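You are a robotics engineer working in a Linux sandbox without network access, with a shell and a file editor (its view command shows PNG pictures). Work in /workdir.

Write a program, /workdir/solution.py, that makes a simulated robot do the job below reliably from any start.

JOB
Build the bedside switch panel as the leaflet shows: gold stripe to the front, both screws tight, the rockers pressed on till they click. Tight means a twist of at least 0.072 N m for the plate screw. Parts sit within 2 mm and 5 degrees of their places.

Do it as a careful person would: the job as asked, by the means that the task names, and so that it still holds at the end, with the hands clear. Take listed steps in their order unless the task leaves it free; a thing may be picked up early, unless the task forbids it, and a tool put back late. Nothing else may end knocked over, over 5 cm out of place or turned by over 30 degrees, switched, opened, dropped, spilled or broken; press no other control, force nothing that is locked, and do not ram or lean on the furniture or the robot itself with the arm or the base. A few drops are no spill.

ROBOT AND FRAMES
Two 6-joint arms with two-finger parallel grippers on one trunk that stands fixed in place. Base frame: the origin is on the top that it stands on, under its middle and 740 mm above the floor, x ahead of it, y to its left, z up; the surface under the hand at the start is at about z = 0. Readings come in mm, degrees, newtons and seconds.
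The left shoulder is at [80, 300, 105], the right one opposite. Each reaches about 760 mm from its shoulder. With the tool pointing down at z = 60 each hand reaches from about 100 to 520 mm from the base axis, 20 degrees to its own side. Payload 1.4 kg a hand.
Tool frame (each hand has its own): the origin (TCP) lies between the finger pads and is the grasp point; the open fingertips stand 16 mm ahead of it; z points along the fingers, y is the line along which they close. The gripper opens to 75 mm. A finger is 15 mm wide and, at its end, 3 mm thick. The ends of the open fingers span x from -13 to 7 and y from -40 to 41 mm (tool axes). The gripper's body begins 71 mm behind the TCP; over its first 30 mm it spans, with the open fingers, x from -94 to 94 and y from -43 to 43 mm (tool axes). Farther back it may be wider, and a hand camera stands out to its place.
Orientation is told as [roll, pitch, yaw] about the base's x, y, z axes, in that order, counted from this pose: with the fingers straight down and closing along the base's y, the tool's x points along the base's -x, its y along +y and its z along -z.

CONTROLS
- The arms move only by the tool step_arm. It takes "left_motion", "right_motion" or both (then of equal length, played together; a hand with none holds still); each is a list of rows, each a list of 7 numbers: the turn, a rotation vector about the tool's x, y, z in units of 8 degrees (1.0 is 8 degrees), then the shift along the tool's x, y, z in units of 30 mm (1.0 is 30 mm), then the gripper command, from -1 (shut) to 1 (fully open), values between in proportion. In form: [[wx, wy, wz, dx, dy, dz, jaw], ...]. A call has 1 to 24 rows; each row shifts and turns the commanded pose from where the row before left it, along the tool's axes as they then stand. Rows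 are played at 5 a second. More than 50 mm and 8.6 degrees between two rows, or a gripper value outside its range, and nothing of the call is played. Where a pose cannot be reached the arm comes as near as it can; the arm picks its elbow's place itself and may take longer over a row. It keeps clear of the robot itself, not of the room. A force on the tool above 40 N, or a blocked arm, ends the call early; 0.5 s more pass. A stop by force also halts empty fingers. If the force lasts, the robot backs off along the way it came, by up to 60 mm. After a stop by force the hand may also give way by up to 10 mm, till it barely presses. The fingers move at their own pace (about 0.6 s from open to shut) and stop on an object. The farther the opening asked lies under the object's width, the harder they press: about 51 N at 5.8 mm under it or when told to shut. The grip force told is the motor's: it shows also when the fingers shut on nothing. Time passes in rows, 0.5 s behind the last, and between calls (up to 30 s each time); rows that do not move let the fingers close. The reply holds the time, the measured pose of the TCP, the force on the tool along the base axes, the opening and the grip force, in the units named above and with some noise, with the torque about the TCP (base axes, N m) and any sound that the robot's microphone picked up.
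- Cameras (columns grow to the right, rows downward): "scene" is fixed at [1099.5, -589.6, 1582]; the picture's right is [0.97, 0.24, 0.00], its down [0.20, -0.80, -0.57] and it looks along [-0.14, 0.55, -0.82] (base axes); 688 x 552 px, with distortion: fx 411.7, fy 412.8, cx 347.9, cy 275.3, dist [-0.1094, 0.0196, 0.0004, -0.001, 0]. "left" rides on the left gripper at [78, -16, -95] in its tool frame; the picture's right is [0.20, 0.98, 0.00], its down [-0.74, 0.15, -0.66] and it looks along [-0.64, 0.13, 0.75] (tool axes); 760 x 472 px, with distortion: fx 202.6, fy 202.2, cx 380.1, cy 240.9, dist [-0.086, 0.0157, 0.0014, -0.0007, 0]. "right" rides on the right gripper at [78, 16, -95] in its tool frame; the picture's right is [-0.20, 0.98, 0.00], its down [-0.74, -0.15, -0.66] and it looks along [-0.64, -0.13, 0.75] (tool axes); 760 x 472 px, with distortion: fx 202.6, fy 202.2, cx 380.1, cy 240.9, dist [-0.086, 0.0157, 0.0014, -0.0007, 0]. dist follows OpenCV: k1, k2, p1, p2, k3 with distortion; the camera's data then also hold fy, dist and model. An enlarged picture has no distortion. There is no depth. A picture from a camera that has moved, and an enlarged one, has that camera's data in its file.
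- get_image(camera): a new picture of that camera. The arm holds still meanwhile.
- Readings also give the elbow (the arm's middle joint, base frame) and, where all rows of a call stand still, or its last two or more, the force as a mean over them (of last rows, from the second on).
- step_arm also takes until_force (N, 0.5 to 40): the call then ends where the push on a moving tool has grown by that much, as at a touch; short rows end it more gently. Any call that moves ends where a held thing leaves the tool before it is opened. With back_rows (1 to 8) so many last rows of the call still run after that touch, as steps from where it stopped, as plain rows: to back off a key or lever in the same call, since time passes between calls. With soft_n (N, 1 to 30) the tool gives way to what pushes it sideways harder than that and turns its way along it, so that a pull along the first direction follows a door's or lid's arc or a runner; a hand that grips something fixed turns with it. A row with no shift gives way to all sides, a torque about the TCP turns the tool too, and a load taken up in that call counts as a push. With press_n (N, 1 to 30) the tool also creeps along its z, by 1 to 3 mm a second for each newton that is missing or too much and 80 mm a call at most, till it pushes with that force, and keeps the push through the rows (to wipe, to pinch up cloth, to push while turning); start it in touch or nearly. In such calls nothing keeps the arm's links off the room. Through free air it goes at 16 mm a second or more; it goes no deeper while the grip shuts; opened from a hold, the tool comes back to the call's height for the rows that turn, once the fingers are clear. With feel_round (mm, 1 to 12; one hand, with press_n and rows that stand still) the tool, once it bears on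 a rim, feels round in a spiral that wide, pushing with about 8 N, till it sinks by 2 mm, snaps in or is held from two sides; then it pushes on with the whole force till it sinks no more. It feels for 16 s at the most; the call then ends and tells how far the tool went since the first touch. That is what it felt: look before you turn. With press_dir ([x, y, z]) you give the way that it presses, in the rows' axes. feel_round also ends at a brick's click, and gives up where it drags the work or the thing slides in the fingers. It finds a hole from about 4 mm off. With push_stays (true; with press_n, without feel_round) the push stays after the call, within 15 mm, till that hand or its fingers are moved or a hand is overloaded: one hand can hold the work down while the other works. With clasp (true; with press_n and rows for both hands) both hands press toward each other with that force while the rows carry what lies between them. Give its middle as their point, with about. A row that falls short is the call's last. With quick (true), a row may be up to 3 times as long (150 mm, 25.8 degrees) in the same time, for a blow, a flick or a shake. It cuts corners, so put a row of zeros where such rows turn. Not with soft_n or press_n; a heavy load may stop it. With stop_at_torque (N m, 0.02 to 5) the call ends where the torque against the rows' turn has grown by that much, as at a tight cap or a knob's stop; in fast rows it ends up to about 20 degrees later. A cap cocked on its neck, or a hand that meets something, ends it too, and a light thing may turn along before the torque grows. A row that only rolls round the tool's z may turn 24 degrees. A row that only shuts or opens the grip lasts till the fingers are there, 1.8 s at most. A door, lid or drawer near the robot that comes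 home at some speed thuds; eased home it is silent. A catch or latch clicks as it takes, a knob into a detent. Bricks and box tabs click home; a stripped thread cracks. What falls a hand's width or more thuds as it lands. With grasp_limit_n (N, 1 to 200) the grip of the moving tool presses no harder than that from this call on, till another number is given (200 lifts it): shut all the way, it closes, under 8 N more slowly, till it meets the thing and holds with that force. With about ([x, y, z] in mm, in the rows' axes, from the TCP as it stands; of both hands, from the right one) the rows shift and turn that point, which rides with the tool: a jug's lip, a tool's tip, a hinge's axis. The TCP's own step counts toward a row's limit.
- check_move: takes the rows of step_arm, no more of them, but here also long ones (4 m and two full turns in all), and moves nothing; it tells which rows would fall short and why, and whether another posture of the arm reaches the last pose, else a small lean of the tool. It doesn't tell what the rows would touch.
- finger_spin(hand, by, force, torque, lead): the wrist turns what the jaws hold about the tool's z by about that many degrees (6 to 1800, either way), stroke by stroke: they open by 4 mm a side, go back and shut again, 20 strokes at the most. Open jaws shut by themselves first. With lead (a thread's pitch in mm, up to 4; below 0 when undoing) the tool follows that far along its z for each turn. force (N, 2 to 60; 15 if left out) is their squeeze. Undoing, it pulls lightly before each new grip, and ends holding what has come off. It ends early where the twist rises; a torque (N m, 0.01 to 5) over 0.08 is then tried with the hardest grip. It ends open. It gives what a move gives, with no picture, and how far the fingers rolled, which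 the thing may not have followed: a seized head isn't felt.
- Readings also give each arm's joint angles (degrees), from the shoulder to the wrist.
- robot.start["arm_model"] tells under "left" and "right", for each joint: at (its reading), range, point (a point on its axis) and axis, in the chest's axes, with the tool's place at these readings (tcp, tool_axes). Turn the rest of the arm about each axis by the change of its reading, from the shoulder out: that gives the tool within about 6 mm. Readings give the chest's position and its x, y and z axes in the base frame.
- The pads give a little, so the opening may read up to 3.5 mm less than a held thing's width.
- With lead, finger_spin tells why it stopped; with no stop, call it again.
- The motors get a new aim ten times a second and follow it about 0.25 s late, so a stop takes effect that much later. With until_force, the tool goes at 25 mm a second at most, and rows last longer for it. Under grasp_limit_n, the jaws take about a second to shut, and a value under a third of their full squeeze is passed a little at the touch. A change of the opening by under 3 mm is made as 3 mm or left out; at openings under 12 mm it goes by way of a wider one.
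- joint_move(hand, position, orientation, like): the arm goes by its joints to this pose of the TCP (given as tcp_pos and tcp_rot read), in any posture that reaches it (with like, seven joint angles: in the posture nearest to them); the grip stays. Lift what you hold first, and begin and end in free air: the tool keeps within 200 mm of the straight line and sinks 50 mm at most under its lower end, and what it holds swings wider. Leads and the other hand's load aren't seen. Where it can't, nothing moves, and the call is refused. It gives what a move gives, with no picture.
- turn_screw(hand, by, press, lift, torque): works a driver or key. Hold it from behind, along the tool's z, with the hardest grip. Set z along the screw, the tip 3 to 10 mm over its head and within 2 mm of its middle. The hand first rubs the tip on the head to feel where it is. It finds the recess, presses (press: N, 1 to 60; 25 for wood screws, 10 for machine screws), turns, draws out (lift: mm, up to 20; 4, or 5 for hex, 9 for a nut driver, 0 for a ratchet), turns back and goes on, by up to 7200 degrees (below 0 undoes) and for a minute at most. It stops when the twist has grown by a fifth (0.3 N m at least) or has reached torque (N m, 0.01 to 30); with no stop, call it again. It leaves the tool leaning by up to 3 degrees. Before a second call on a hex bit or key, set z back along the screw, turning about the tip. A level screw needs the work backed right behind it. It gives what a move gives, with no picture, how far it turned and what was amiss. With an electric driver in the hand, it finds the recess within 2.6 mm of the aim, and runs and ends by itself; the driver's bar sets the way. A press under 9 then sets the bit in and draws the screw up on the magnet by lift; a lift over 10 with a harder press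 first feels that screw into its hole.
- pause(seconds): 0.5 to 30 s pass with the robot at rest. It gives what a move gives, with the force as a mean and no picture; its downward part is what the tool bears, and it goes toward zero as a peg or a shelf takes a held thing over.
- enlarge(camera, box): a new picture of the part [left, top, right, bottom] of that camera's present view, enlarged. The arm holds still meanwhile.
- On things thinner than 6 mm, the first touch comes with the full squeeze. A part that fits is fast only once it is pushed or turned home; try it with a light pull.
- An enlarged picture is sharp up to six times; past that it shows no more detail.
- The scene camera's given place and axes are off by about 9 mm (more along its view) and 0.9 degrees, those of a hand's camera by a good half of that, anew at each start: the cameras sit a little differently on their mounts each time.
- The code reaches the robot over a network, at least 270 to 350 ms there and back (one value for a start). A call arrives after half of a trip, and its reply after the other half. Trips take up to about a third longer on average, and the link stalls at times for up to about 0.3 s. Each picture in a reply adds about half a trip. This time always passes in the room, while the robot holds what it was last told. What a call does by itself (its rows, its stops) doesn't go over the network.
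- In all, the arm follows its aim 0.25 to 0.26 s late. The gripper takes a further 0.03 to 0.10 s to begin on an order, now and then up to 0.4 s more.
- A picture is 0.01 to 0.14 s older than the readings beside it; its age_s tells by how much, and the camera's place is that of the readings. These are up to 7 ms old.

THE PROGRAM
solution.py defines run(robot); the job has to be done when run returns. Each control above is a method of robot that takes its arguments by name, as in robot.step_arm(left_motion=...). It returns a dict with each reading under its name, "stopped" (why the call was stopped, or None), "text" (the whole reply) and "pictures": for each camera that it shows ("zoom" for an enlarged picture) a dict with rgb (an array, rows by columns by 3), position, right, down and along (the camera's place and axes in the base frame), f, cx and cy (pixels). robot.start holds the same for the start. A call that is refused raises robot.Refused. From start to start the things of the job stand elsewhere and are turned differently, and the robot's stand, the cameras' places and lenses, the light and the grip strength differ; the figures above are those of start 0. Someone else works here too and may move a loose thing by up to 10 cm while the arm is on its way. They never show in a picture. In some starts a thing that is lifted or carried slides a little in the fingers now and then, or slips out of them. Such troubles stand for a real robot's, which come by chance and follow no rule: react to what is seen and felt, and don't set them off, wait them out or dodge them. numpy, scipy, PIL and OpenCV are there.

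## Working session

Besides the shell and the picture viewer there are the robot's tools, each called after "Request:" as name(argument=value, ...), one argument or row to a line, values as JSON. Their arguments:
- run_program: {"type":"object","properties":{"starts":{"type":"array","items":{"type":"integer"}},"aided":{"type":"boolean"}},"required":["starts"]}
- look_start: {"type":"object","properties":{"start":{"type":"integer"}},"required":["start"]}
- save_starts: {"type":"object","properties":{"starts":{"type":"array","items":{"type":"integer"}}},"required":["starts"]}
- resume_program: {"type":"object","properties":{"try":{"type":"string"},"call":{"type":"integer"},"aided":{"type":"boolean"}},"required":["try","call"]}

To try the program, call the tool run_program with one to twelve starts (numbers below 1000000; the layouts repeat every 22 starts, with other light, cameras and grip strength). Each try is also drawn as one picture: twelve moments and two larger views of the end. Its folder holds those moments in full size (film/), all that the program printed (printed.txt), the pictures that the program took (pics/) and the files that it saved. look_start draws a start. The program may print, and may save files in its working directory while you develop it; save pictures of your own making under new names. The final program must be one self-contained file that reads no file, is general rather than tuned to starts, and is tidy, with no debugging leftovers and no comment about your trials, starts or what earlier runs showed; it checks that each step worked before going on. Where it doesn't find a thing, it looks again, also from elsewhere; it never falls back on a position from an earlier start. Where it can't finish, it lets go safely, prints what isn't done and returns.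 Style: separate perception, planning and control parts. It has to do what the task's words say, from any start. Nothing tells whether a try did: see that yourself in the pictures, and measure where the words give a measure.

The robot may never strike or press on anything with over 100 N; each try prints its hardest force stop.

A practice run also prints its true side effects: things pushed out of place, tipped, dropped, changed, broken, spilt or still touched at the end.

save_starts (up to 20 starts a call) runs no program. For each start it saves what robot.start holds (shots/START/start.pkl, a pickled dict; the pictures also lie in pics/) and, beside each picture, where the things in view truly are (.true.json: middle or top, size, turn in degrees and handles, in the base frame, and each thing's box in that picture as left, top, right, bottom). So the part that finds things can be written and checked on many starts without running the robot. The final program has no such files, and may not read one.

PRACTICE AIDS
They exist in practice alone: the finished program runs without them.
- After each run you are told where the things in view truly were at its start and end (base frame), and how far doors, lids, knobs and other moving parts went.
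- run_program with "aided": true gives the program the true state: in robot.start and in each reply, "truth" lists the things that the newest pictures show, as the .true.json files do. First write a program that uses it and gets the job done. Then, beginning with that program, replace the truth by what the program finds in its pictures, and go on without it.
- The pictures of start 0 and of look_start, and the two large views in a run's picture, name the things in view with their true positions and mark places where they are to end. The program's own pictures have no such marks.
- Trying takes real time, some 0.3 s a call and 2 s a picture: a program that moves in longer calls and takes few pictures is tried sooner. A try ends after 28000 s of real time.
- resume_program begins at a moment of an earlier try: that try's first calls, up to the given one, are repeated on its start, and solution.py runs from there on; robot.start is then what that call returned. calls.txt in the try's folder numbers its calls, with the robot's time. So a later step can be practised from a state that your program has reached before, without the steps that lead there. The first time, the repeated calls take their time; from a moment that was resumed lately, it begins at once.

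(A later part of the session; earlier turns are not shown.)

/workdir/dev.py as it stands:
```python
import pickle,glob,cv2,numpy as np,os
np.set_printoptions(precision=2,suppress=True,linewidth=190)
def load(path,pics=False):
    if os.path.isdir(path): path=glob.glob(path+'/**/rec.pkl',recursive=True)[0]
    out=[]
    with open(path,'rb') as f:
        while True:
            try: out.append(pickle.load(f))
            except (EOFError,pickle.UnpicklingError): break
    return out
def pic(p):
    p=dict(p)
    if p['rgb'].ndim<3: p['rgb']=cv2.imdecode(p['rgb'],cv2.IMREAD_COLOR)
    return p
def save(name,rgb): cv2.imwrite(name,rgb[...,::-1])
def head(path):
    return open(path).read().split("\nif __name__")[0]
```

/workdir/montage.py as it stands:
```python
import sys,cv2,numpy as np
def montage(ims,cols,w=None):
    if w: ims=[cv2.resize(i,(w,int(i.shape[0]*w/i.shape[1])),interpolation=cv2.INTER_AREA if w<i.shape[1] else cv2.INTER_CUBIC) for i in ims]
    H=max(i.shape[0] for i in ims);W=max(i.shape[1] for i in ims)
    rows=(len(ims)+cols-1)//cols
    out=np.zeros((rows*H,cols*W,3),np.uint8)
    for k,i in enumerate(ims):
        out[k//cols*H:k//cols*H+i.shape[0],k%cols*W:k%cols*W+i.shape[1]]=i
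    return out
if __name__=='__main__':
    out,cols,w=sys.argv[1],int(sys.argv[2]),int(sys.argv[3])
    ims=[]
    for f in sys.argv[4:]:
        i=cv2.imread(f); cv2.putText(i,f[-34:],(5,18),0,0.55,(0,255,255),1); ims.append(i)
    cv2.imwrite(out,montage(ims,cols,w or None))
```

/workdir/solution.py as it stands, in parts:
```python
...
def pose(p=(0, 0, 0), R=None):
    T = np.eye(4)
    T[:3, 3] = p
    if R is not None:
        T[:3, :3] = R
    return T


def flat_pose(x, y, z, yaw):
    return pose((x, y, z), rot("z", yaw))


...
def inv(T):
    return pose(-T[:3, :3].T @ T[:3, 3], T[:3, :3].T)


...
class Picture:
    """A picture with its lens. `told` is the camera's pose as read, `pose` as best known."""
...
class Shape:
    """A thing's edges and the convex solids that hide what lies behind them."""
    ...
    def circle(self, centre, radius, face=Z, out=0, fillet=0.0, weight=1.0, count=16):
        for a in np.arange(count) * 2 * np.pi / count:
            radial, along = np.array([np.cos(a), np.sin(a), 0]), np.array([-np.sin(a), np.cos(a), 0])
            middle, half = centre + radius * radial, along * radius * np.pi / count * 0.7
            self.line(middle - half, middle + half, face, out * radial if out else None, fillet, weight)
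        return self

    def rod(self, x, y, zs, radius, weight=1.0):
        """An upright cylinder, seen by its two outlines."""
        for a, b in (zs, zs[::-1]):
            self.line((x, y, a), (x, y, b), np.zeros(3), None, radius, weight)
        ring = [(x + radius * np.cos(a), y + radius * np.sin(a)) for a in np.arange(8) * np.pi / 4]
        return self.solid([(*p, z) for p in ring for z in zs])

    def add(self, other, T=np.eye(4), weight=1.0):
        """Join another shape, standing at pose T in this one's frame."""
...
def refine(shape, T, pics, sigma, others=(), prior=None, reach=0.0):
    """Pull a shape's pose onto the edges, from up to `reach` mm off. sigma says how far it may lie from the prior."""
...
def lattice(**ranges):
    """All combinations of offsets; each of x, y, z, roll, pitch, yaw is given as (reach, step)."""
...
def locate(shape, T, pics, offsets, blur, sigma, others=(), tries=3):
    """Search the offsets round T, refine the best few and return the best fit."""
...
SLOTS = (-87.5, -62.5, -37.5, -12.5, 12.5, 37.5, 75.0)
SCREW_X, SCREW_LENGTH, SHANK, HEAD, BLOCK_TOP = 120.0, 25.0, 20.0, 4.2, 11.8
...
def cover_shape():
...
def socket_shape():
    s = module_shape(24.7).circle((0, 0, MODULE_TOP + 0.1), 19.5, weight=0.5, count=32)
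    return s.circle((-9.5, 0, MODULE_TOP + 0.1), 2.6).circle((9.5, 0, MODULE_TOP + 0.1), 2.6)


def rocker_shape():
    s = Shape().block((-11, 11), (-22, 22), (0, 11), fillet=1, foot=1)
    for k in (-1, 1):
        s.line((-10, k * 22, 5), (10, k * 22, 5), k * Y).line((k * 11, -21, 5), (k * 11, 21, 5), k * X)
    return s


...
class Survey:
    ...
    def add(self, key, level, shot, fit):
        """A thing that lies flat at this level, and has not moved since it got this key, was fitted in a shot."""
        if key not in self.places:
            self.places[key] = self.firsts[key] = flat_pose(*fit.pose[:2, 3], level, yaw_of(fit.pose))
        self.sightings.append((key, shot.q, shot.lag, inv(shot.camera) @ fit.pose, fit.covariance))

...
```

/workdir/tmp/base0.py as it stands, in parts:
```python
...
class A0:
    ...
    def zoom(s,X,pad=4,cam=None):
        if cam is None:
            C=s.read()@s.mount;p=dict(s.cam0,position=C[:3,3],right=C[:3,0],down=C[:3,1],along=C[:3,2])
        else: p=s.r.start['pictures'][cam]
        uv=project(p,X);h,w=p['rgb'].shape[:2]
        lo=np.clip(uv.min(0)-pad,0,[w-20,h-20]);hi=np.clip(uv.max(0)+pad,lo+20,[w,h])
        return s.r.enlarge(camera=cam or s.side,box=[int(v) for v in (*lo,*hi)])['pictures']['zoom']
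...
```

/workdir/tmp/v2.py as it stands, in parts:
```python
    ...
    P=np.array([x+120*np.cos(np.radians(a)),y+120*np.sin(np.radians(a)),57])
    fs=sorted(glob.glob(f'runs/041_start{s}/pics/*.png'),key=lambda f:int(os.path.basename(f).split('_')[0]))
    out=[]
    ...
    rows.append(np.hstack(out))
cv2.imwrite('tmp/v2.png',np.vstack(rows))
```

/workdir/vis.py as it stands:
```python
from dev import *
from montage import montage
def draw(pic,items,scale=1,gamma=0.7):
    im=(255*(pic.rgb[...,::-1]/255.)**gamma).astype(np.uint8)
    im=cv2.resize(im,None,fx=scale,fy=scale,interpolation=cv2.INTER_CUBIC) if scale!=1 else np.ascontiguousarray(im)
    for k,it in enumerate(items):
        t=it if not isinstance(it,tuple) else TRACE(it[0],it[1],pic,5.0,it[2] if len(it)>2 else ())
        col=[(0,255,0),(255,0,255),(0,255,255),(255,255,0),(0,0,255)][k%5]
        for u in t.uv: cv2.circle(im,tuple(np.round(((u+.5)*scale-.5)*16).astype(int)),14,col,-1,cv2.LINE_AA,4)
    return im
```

```bash
cd /workdir && cat > tmp/v3.py <<'E'
import json,glob,os,numpy as np,cv2
import solution as S
from solution import *
import vis; vis.TRACE=Trace
ends={154:(465,85,-6),155:(470,101,-4),156:(453,97,1),157:(490,104,1),158:(488,94,1),159:(472,96,-10),160:(469,86,-6),161:(453,45,5),162:(465,105,-3),163:(467,89,-6),165:(482,95,-3),166:(480,99,3)}
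cov=cover_shape()
rk=rocker_shape()
whole=Shape().add(cov,np.eye(4))
for x in SLOTS[:5]: whole.add(rk,pose((x,0,8.5)))
head=Shape().rod(0,0,(0.3,3.8),HEAD,weight=2).circle((0,0,5),HEAD,Z,1,fillet=1.35,count=24)
tiles=[]
for s,(x,y,a) in ends.items():
    fs=sorted(glob.glob(f'runs/041_start{s}/pics/*zoom.png'),key=lambda f:int(os.path.basename(f).split('_')[0]))
    f=fs[-1]; c=json.load(open(f[:-4]+'.json')); im=cv2.imread(f)[...,::-1]
    c['rgb']=(255*(im/255.)**.6).astype(np.uint8); p=Picture(c)
    T=flat_pose(x,y,47,a)@pose((-90,0,0))
    w=Shape().add(whole,pose((90,0,0))); cv=Shape().add(cov,pose((90,0,0)))
    fit=locate(w,T,[p],lattice(x=(18,2),y=(18,2),z=(12,4),yaw=(6,3)),2.0,[15,15,15,4,4,4],tries=10)
    fit=refine(w,fit.T,[p],[15,15,15,4,4,4],reach=1.5)
    oth=[(rk,fit.T@pose((90+k,0,8.5))) for k in SLOTS[:5]]
    fc=refine(cv,fit.T,[p],[2,2,.5,.3,.3,1],others=oth,reach=1.5)
    H=fc.T@pose((-30,0,8))
    fh=locate(head,H,[p],lattice(x=(3,.5),y=(3,.5)),.5,[3,3,.05,.1,.1,.1])
    d=(inv(H)@fh.T)[:3,3]
    print(s,round(fit.support,2),round(fc.support,2),round(fh.support,2),d[:2].round(2),round(float(np.hypot(*d[:2])),2))
    t=vis.draw(p,[(cv,fc.T,oth),(head,fh.T)],gamma=1); cv2.putText(t,str(s),(4,30),0,1,(0,255,255),2); tiles.append(cv2.resize(t,(500,311),interpolation=cv2.INTER_AREA))
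cv2.imwrite('tmp/v2.png',np.vstack([np.hstack(tiles[i:i+3]) for i in range(0,12,3)]))
E
./py tmp/v3.py
```

```text
Traceback (most recent call last):
  File "/workdir/tmp/v3.py", line 19, in <module>
    fit=refine(w,fit.T,[p],[15,15,15,4,4,4],reach=1.5)
                 ^^^^^
AttributeError: 'Fit' object has no attribute 'T'
```

View /workdir/tmp/v2.png

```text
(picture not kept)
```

```bash
cd /workdir && sed -n 241,246p src/vision.py; sed -i -E 's/(fit|fc|fh)\.T\b/\1.pose/g' tmp/v3.py && ./py tmp/v3.py
```

```text
class Fit:
    """A fitted pose, its covariance (shift, then turn, base axes) and the share of edges that were found."""

    def __init__(self, T, covariance, support, amount):
        self.pose, self.covariance, self.support, self.amount = T, covariance, support, amount

154 0.54 0.55 0.59 [-0.3  -0.66] 0.73
155 0.55 0.52 0.59 [-1.57  1.77] 2.37
156 0.56 0.59 0.67 [-0.85  0.08] 0.85
157 0.52 0.55 0.67 [-0.08  1.69] 1.7
158 0.58 0.68 0.67 [-2.01 -0.59] 2.1
159 0.59 0.63 0.55 [0.38 0.96] 1.03
160 0.56 0.58 0.74 [-1.6  0.9] 1.83
161 0.57 0.67 0.59 [-2.46  1.04] 2.67
162 0.54 0.56 0.59 [-0.47  1.02] 1.12
163 0.55 0.49 0.62 [-0.18 -0.21] 0.28
165 0.63 0.61 0.63 [-0.08  1.06] 1.06
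166 0.61 0.68 0.64 [-0.38  0.47] 0.61
```

View /workdir/tmp/v2.png

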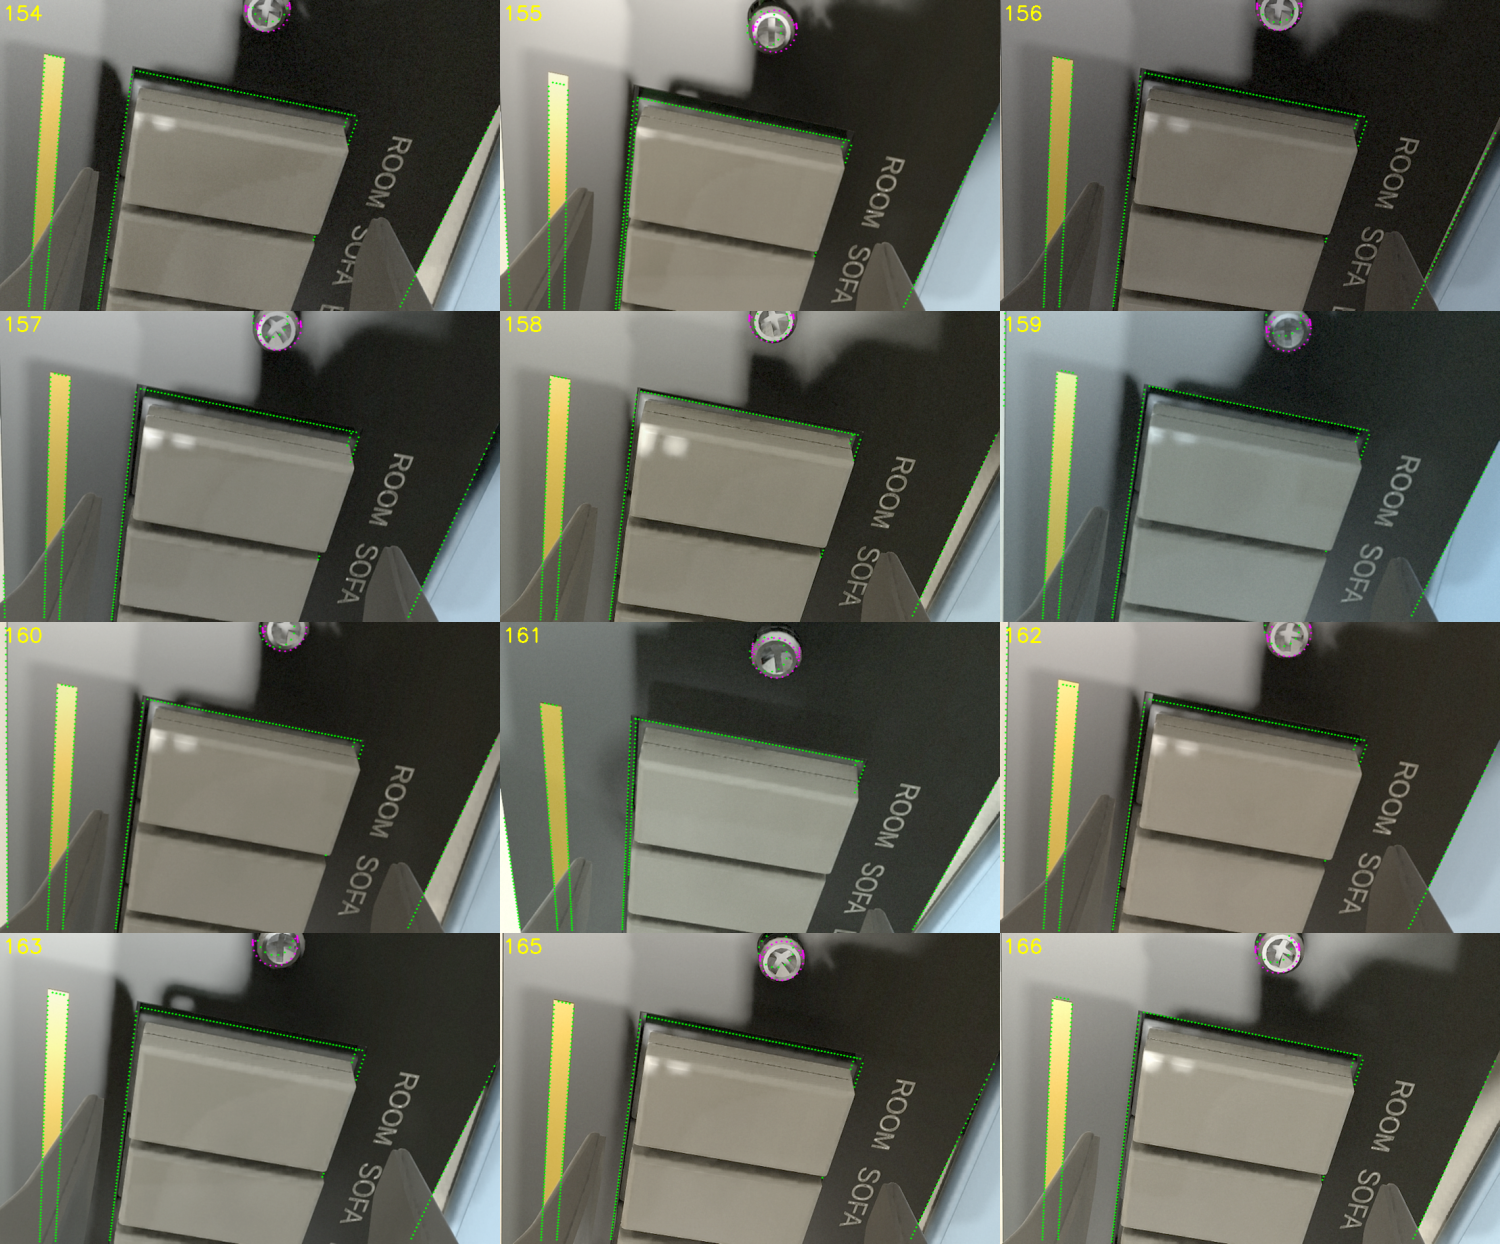

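```bash
cd /workdir && grep -n -A32 "def see_hole" solution.py | cut -c1-160; for s in 160 163; do ls runs/041_start$s/pics | grep png | sort -n | awk -F_ '$1>560 && $1<900' | tr '\n' ' '; echo; done
```

```text
2567:    def see_hole(self, arm, seat, hole, shift, held=None):
2568-        """A picture of the cover round a screw's seat, and that seat's pose in it; `hole` is the pose expected."""
2569-        near = apply(hole, [(-np.sign(seat[0, 3]) * x, y, SHANK) for x in (-18, 32) for y in both(44)])
2570-        others = [] if held is None else [(SCREW.shape, arm.tool @ held)]
2571-        shape = Shape().add(self.scene.assembly_shape(only=COVER), inv(seat))
2572-        for reach in (shift, 12):
2573-            shot = arm.look(np.vstack([near] + [apply(T, SCREW.corners) for _, T in others]))
2574-            fit = spot(arm.calibration, shot, shape, hole, reach, reach / 4 + 0.5, others)
2575-            if fit.support > 0.44 + reach / 100:
2576-                return shot, fit.pose
2577-        raise Trouble("the cover is not where it was")
2578-
2579-    def start_screw(self, arm, seat, spin, held):
2580-        """Bring a held screw to its thread, if need be after finding the box anew; returns the seat's pose as the arm sees it."""
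2581-        for attempt in range(4):
2582-            try:
2583-                return self.lower_screw(arm, seat, spin, held)
2584-            except Trouble:
2585-                if not arm.holding or attempt == 3:
2586-                    raise
2587-                arm.glide(arm.over(arm.tool, 25))
2588-                self.see_box(arm, 15, 6)
2589-
2590-    def lower_screw(self, arm, seat, spin, held):
2591-        """Lower a held screw through the cover and the grid."""
2592-        def over(height, aside=(0, 0)):
2593-            return flat_pose(*(hole[:3, 3] + (*aside, height)), spin.first) @ inv(held)
2594-
2595-        def offset():
2596-            return (arm.tool @ held - hole)[:3, 3]
2597-
2598-        hole, rests = self.scene.box @ seat, 0
2599-        arm.travel(arm.over(over(SHANK), 16), self.scene.obstacles(arm.taken[0]))
566_right.png 572_right.png 586_left.png 589_left.png 592_left.png 594_left.png 596_zoom.png 602_zoom.png 604_zoom.png 612_zoom.png 623_zoom.png 647_zoom.png 648_zoom.png 659_zoom.png 694_zoom.png 722_zoom.png 743_zoom.png 772_zoom.png 781_zoom.png 786_left.png 795_left.png 806_right.png 816_left.png 827_right.png 836_right.png 840_left.png 843_zoom.png 850_zoom.png 853_zoom.png 856_zoom.png 864_zoom.png 893_zoom.png 
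567_left.png 570_left.png 572_left.png 575_left.png 577_zoom.png 583_zoom.png 585_zoom.png 588_zoom.png 596_zoom.png 618_zoom.png 642_zoom.png 668_zoom.png 692_zoom.png 725_zoom.png 729_left.png 738_left.png 749_right.png 761_left.png 771_right.png 780_right.png 784_left.png 788_zoom.png 795_zoom.png 798_zoom.png 803_zoom.png 811_zoom.png 837_zoom.png 870_zoom.png 
```

```bash
cd /workdir && ./py montage.py tmp/v1.png 3 500 runs/041_start160/pics/{781_zoom,786_left,840_left,850_zoom,853_zoom,856_zoom}.png runs/041_start163/pics/{725_zoom,729_left,784_left,795_zoom,798_zoom,803_zoom}.png
```

```text
(no output)
```

View /workdir/tmp/v1.png

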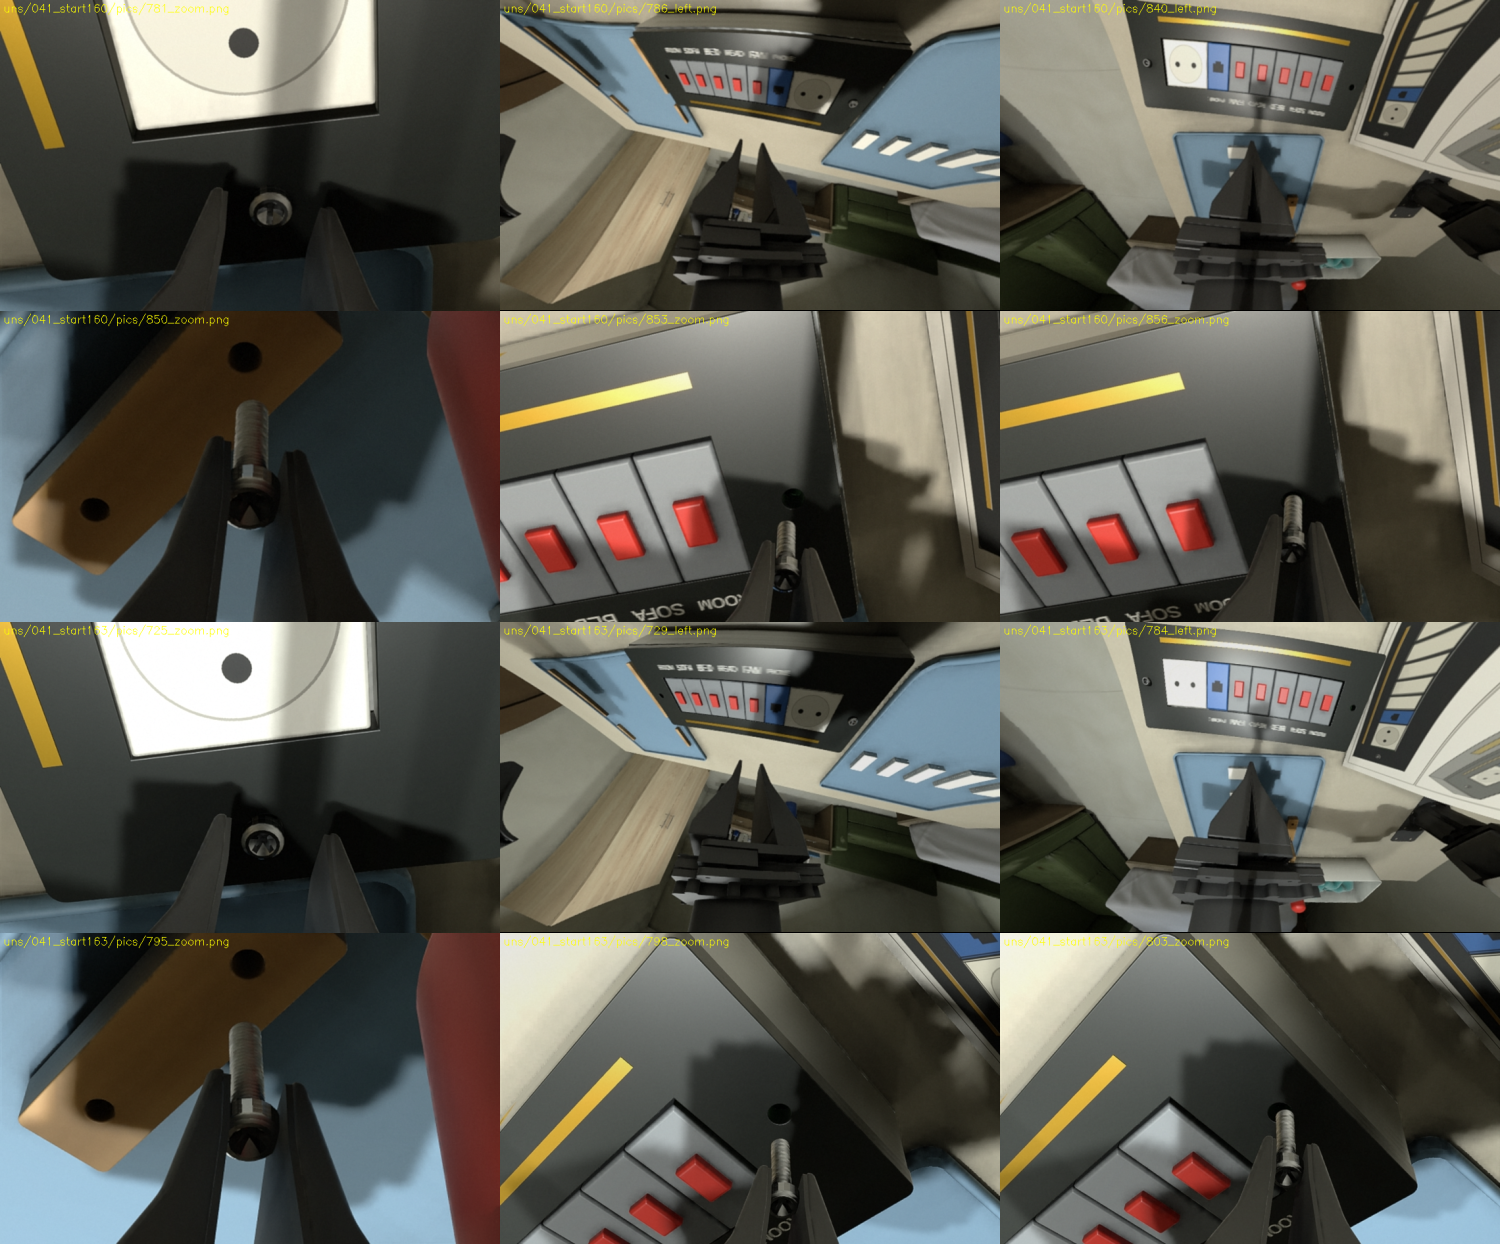

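```bash
cd /workdir && cat > tmp/v4.py <<'E'
import json,glob,os,numpy as np,cv2
from solution import *
import vis; vis.TRACE=Trace
cov=Shape().add(cover_shape(),pose((-120,0,0)))
sock=socket_shape()
head=Shape().rod(0,0,(0.3,3.8),HEAD,weight=2).circle((0,0,5),HEAD,Z,1,fillet=1.35,count=24)
tiles=[]
num=lambda f:int(os.path.basename(f).split('_')[0])
for s in (154,155,156,157,158,159,160,161,162,163,165,166):
    fs=sorted(glob.glob(f'runs/041_start{s}/pics/*.png'),key=num)
    k=[i for i in range(6,len(fs)-1) if all('zoom' in g for g in fs[i-6:i+1]) and 'zoom' not in fs[i+1] and num(fs[i])-num(fs[i-6])>85 and num(fs[i])>600][0]
    f=fs[k]; c=json.load(open(f[:-4]+'.json')); im=cv2.imread(f)[...,::-1]
    c['rgb']=(255*(im/255.)**.6).astype(np.uint8); p=Picture(c)
    ray=p.pose[:3,:3]@np.r_[(p.size*(.54,.68)-p.centre)/p.focal,1]; P=p.pose[:3,3]+ray*(58-p.pose[2,3])/ray[2]
    w=Shape().add(cov,np.eye(4)).add(head,pose((0,0,8))).add(Shape().circle((9.5-45,0,8),2.6,weight=3).circle((-45,0,8),19.5,count=32),np.eye(4))
    best=max((locate(w,flat_pose(P[0],P[1],47,a),[p],lattice(x=(10,2),y=(10,2),z=(12,4),yaw=(4,2)),2.0,[15,15,15,4,4,4],tries=4) for a in (70,80,90,100,110)),key=lambda f:f.support)
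    fc=best
    for _ in range(2): fc=refine(cov,fc.pose,[p],[5,5,5,2,2,2],reach=1.5)
    H=fc.pose@pose((0,0,8))
    fh=locate(head,H,[p],lattice(x=(3,.4),y=(3,.4)),.5,[3,3,.05,.1,.1,.1],tries=6)
    d=-(inv(H)@fh.pose)[:3,3]
    print(s,num(f),round(best.support,2),round(fc.support,2),round(fh.support,2),'cover-screw',d[:2].round(2),round(float(np.hypot(*d[:2])),2))
    t=vis.draw(p,[(cov,fc.pose),(head,fh.pose)],gamma=1); cv2.putText(t,str(s),(4,30),0,1,(0,255,255),2); tiles.append(cv2.resize(t,(500,311),interpolation=cv2.INTER_AREA))
cv2.imwrite('tmp/v4.png',np.vstack([np.hstack(tiles[i:i+3]) for i in range(0,12,3)]))
E
./py tmp/v4.py
```

```text
154 747 0.45 0.45 0.66 cover-screw [-1.18 -1.37] 1.81
155 759 0.56 0.59 0.62 cover-screw [-1.13  0.72] 1.34
156 871 0.6 0.59 0.6 cover-screw [-0.4 -1.7] 1.75
157 757 0.57 0.59 0.62 cover-screw [-1.11  1.31] 1.71
158 731 0.56 0.61 0.6 cover-screw [ 1.53 -0.14] 1.53
159 670 0.55 0.55 0.62 cover-screw [-0.26 -0.77] 0.82
160 781 0.5 0.58 0.62 cover-screw [ 1.54 -1.08] 1.88
161 712 0.5 0.59 0.59 cover-screw [0.03 1.69] 1.7
162 761 0.5 0.56 0.61 cover-screw [0.24 1.67] 1.69
163 725 0.52 0.59 0.6 cover-screw [-0.95  0.66] 1.16
165 752 0.56 0.63 0.69 cover-screw [-1.09  0.43] 1.17
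166 710 0.49 0.59 0.7 cover-screw [1.06 0.9 ] 1.39
```

View /workdir/tmp/v4.png

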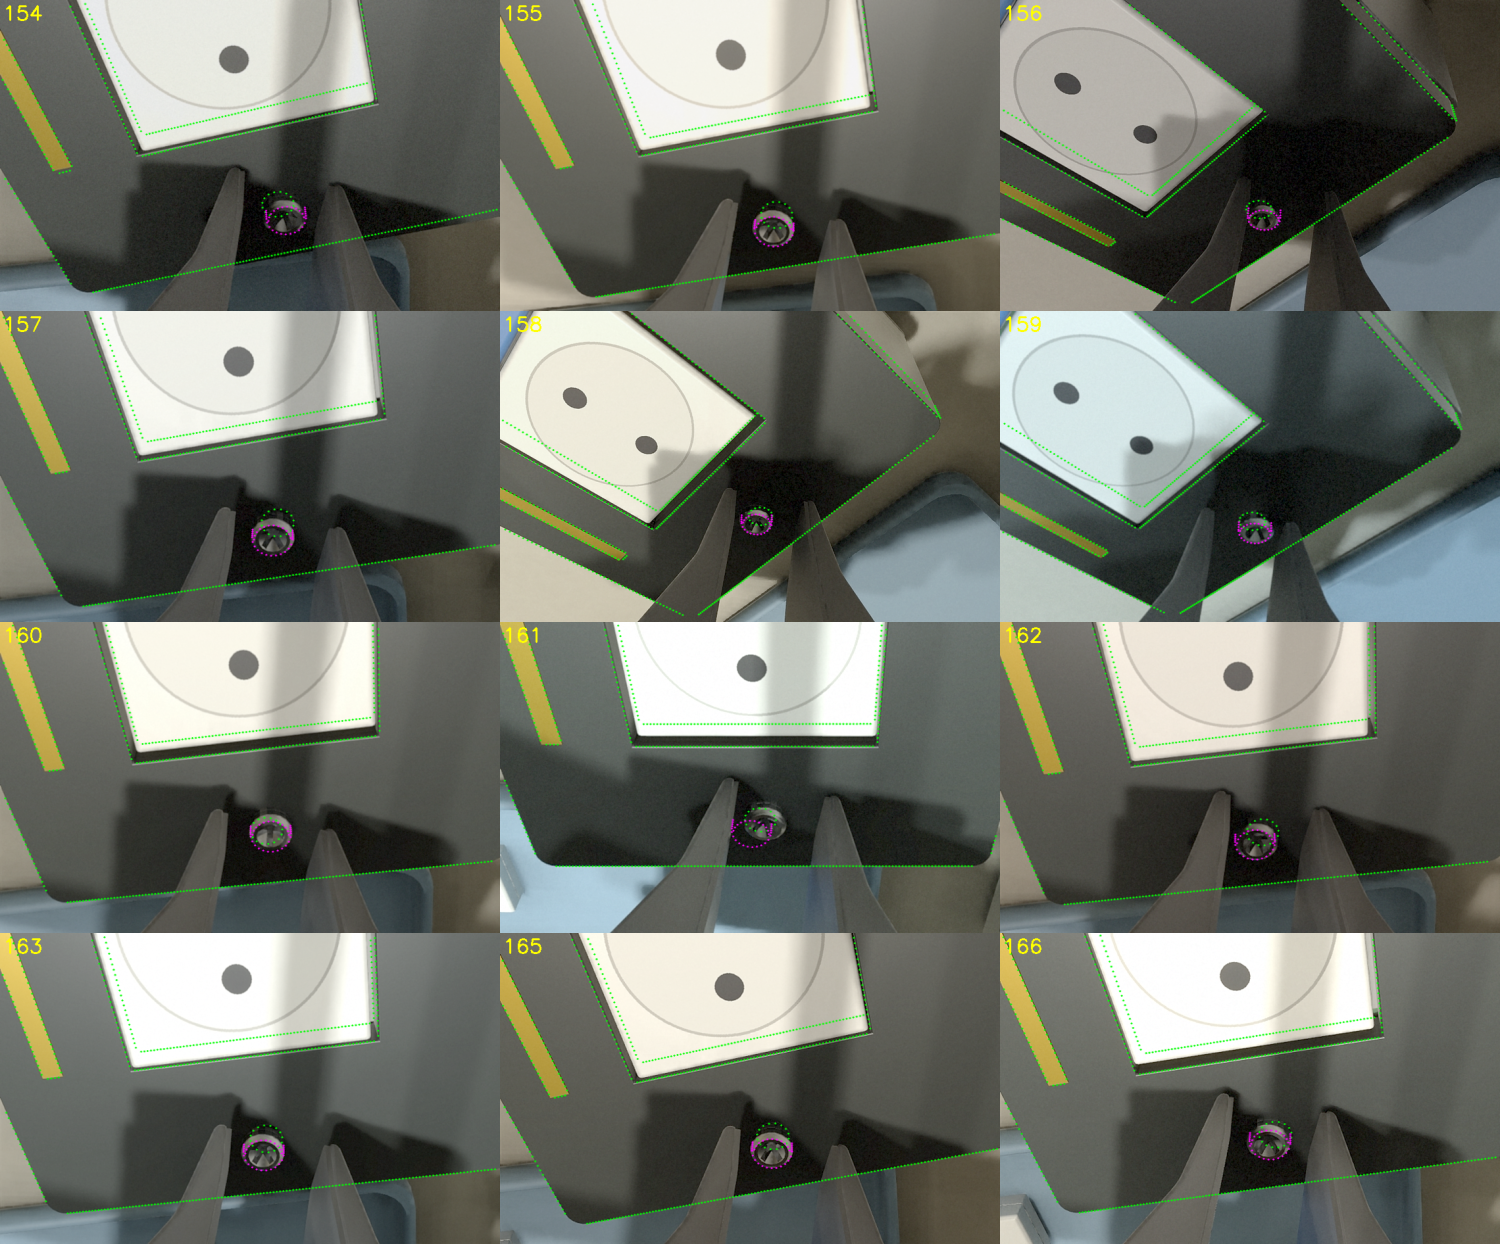

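```bash
cd /workdir && for d in runs/041_start*; do cmp -s $d/solution.py solution.py && echo -n "same " || echo -n "DIFF "; done; echo; cat runs/041_start*/printed.txt | sort | uniq -c
```

```text
same same same same same same same same same same same same 
     12 The panel is built.
      1 socket module: the socket module is not where it was
```

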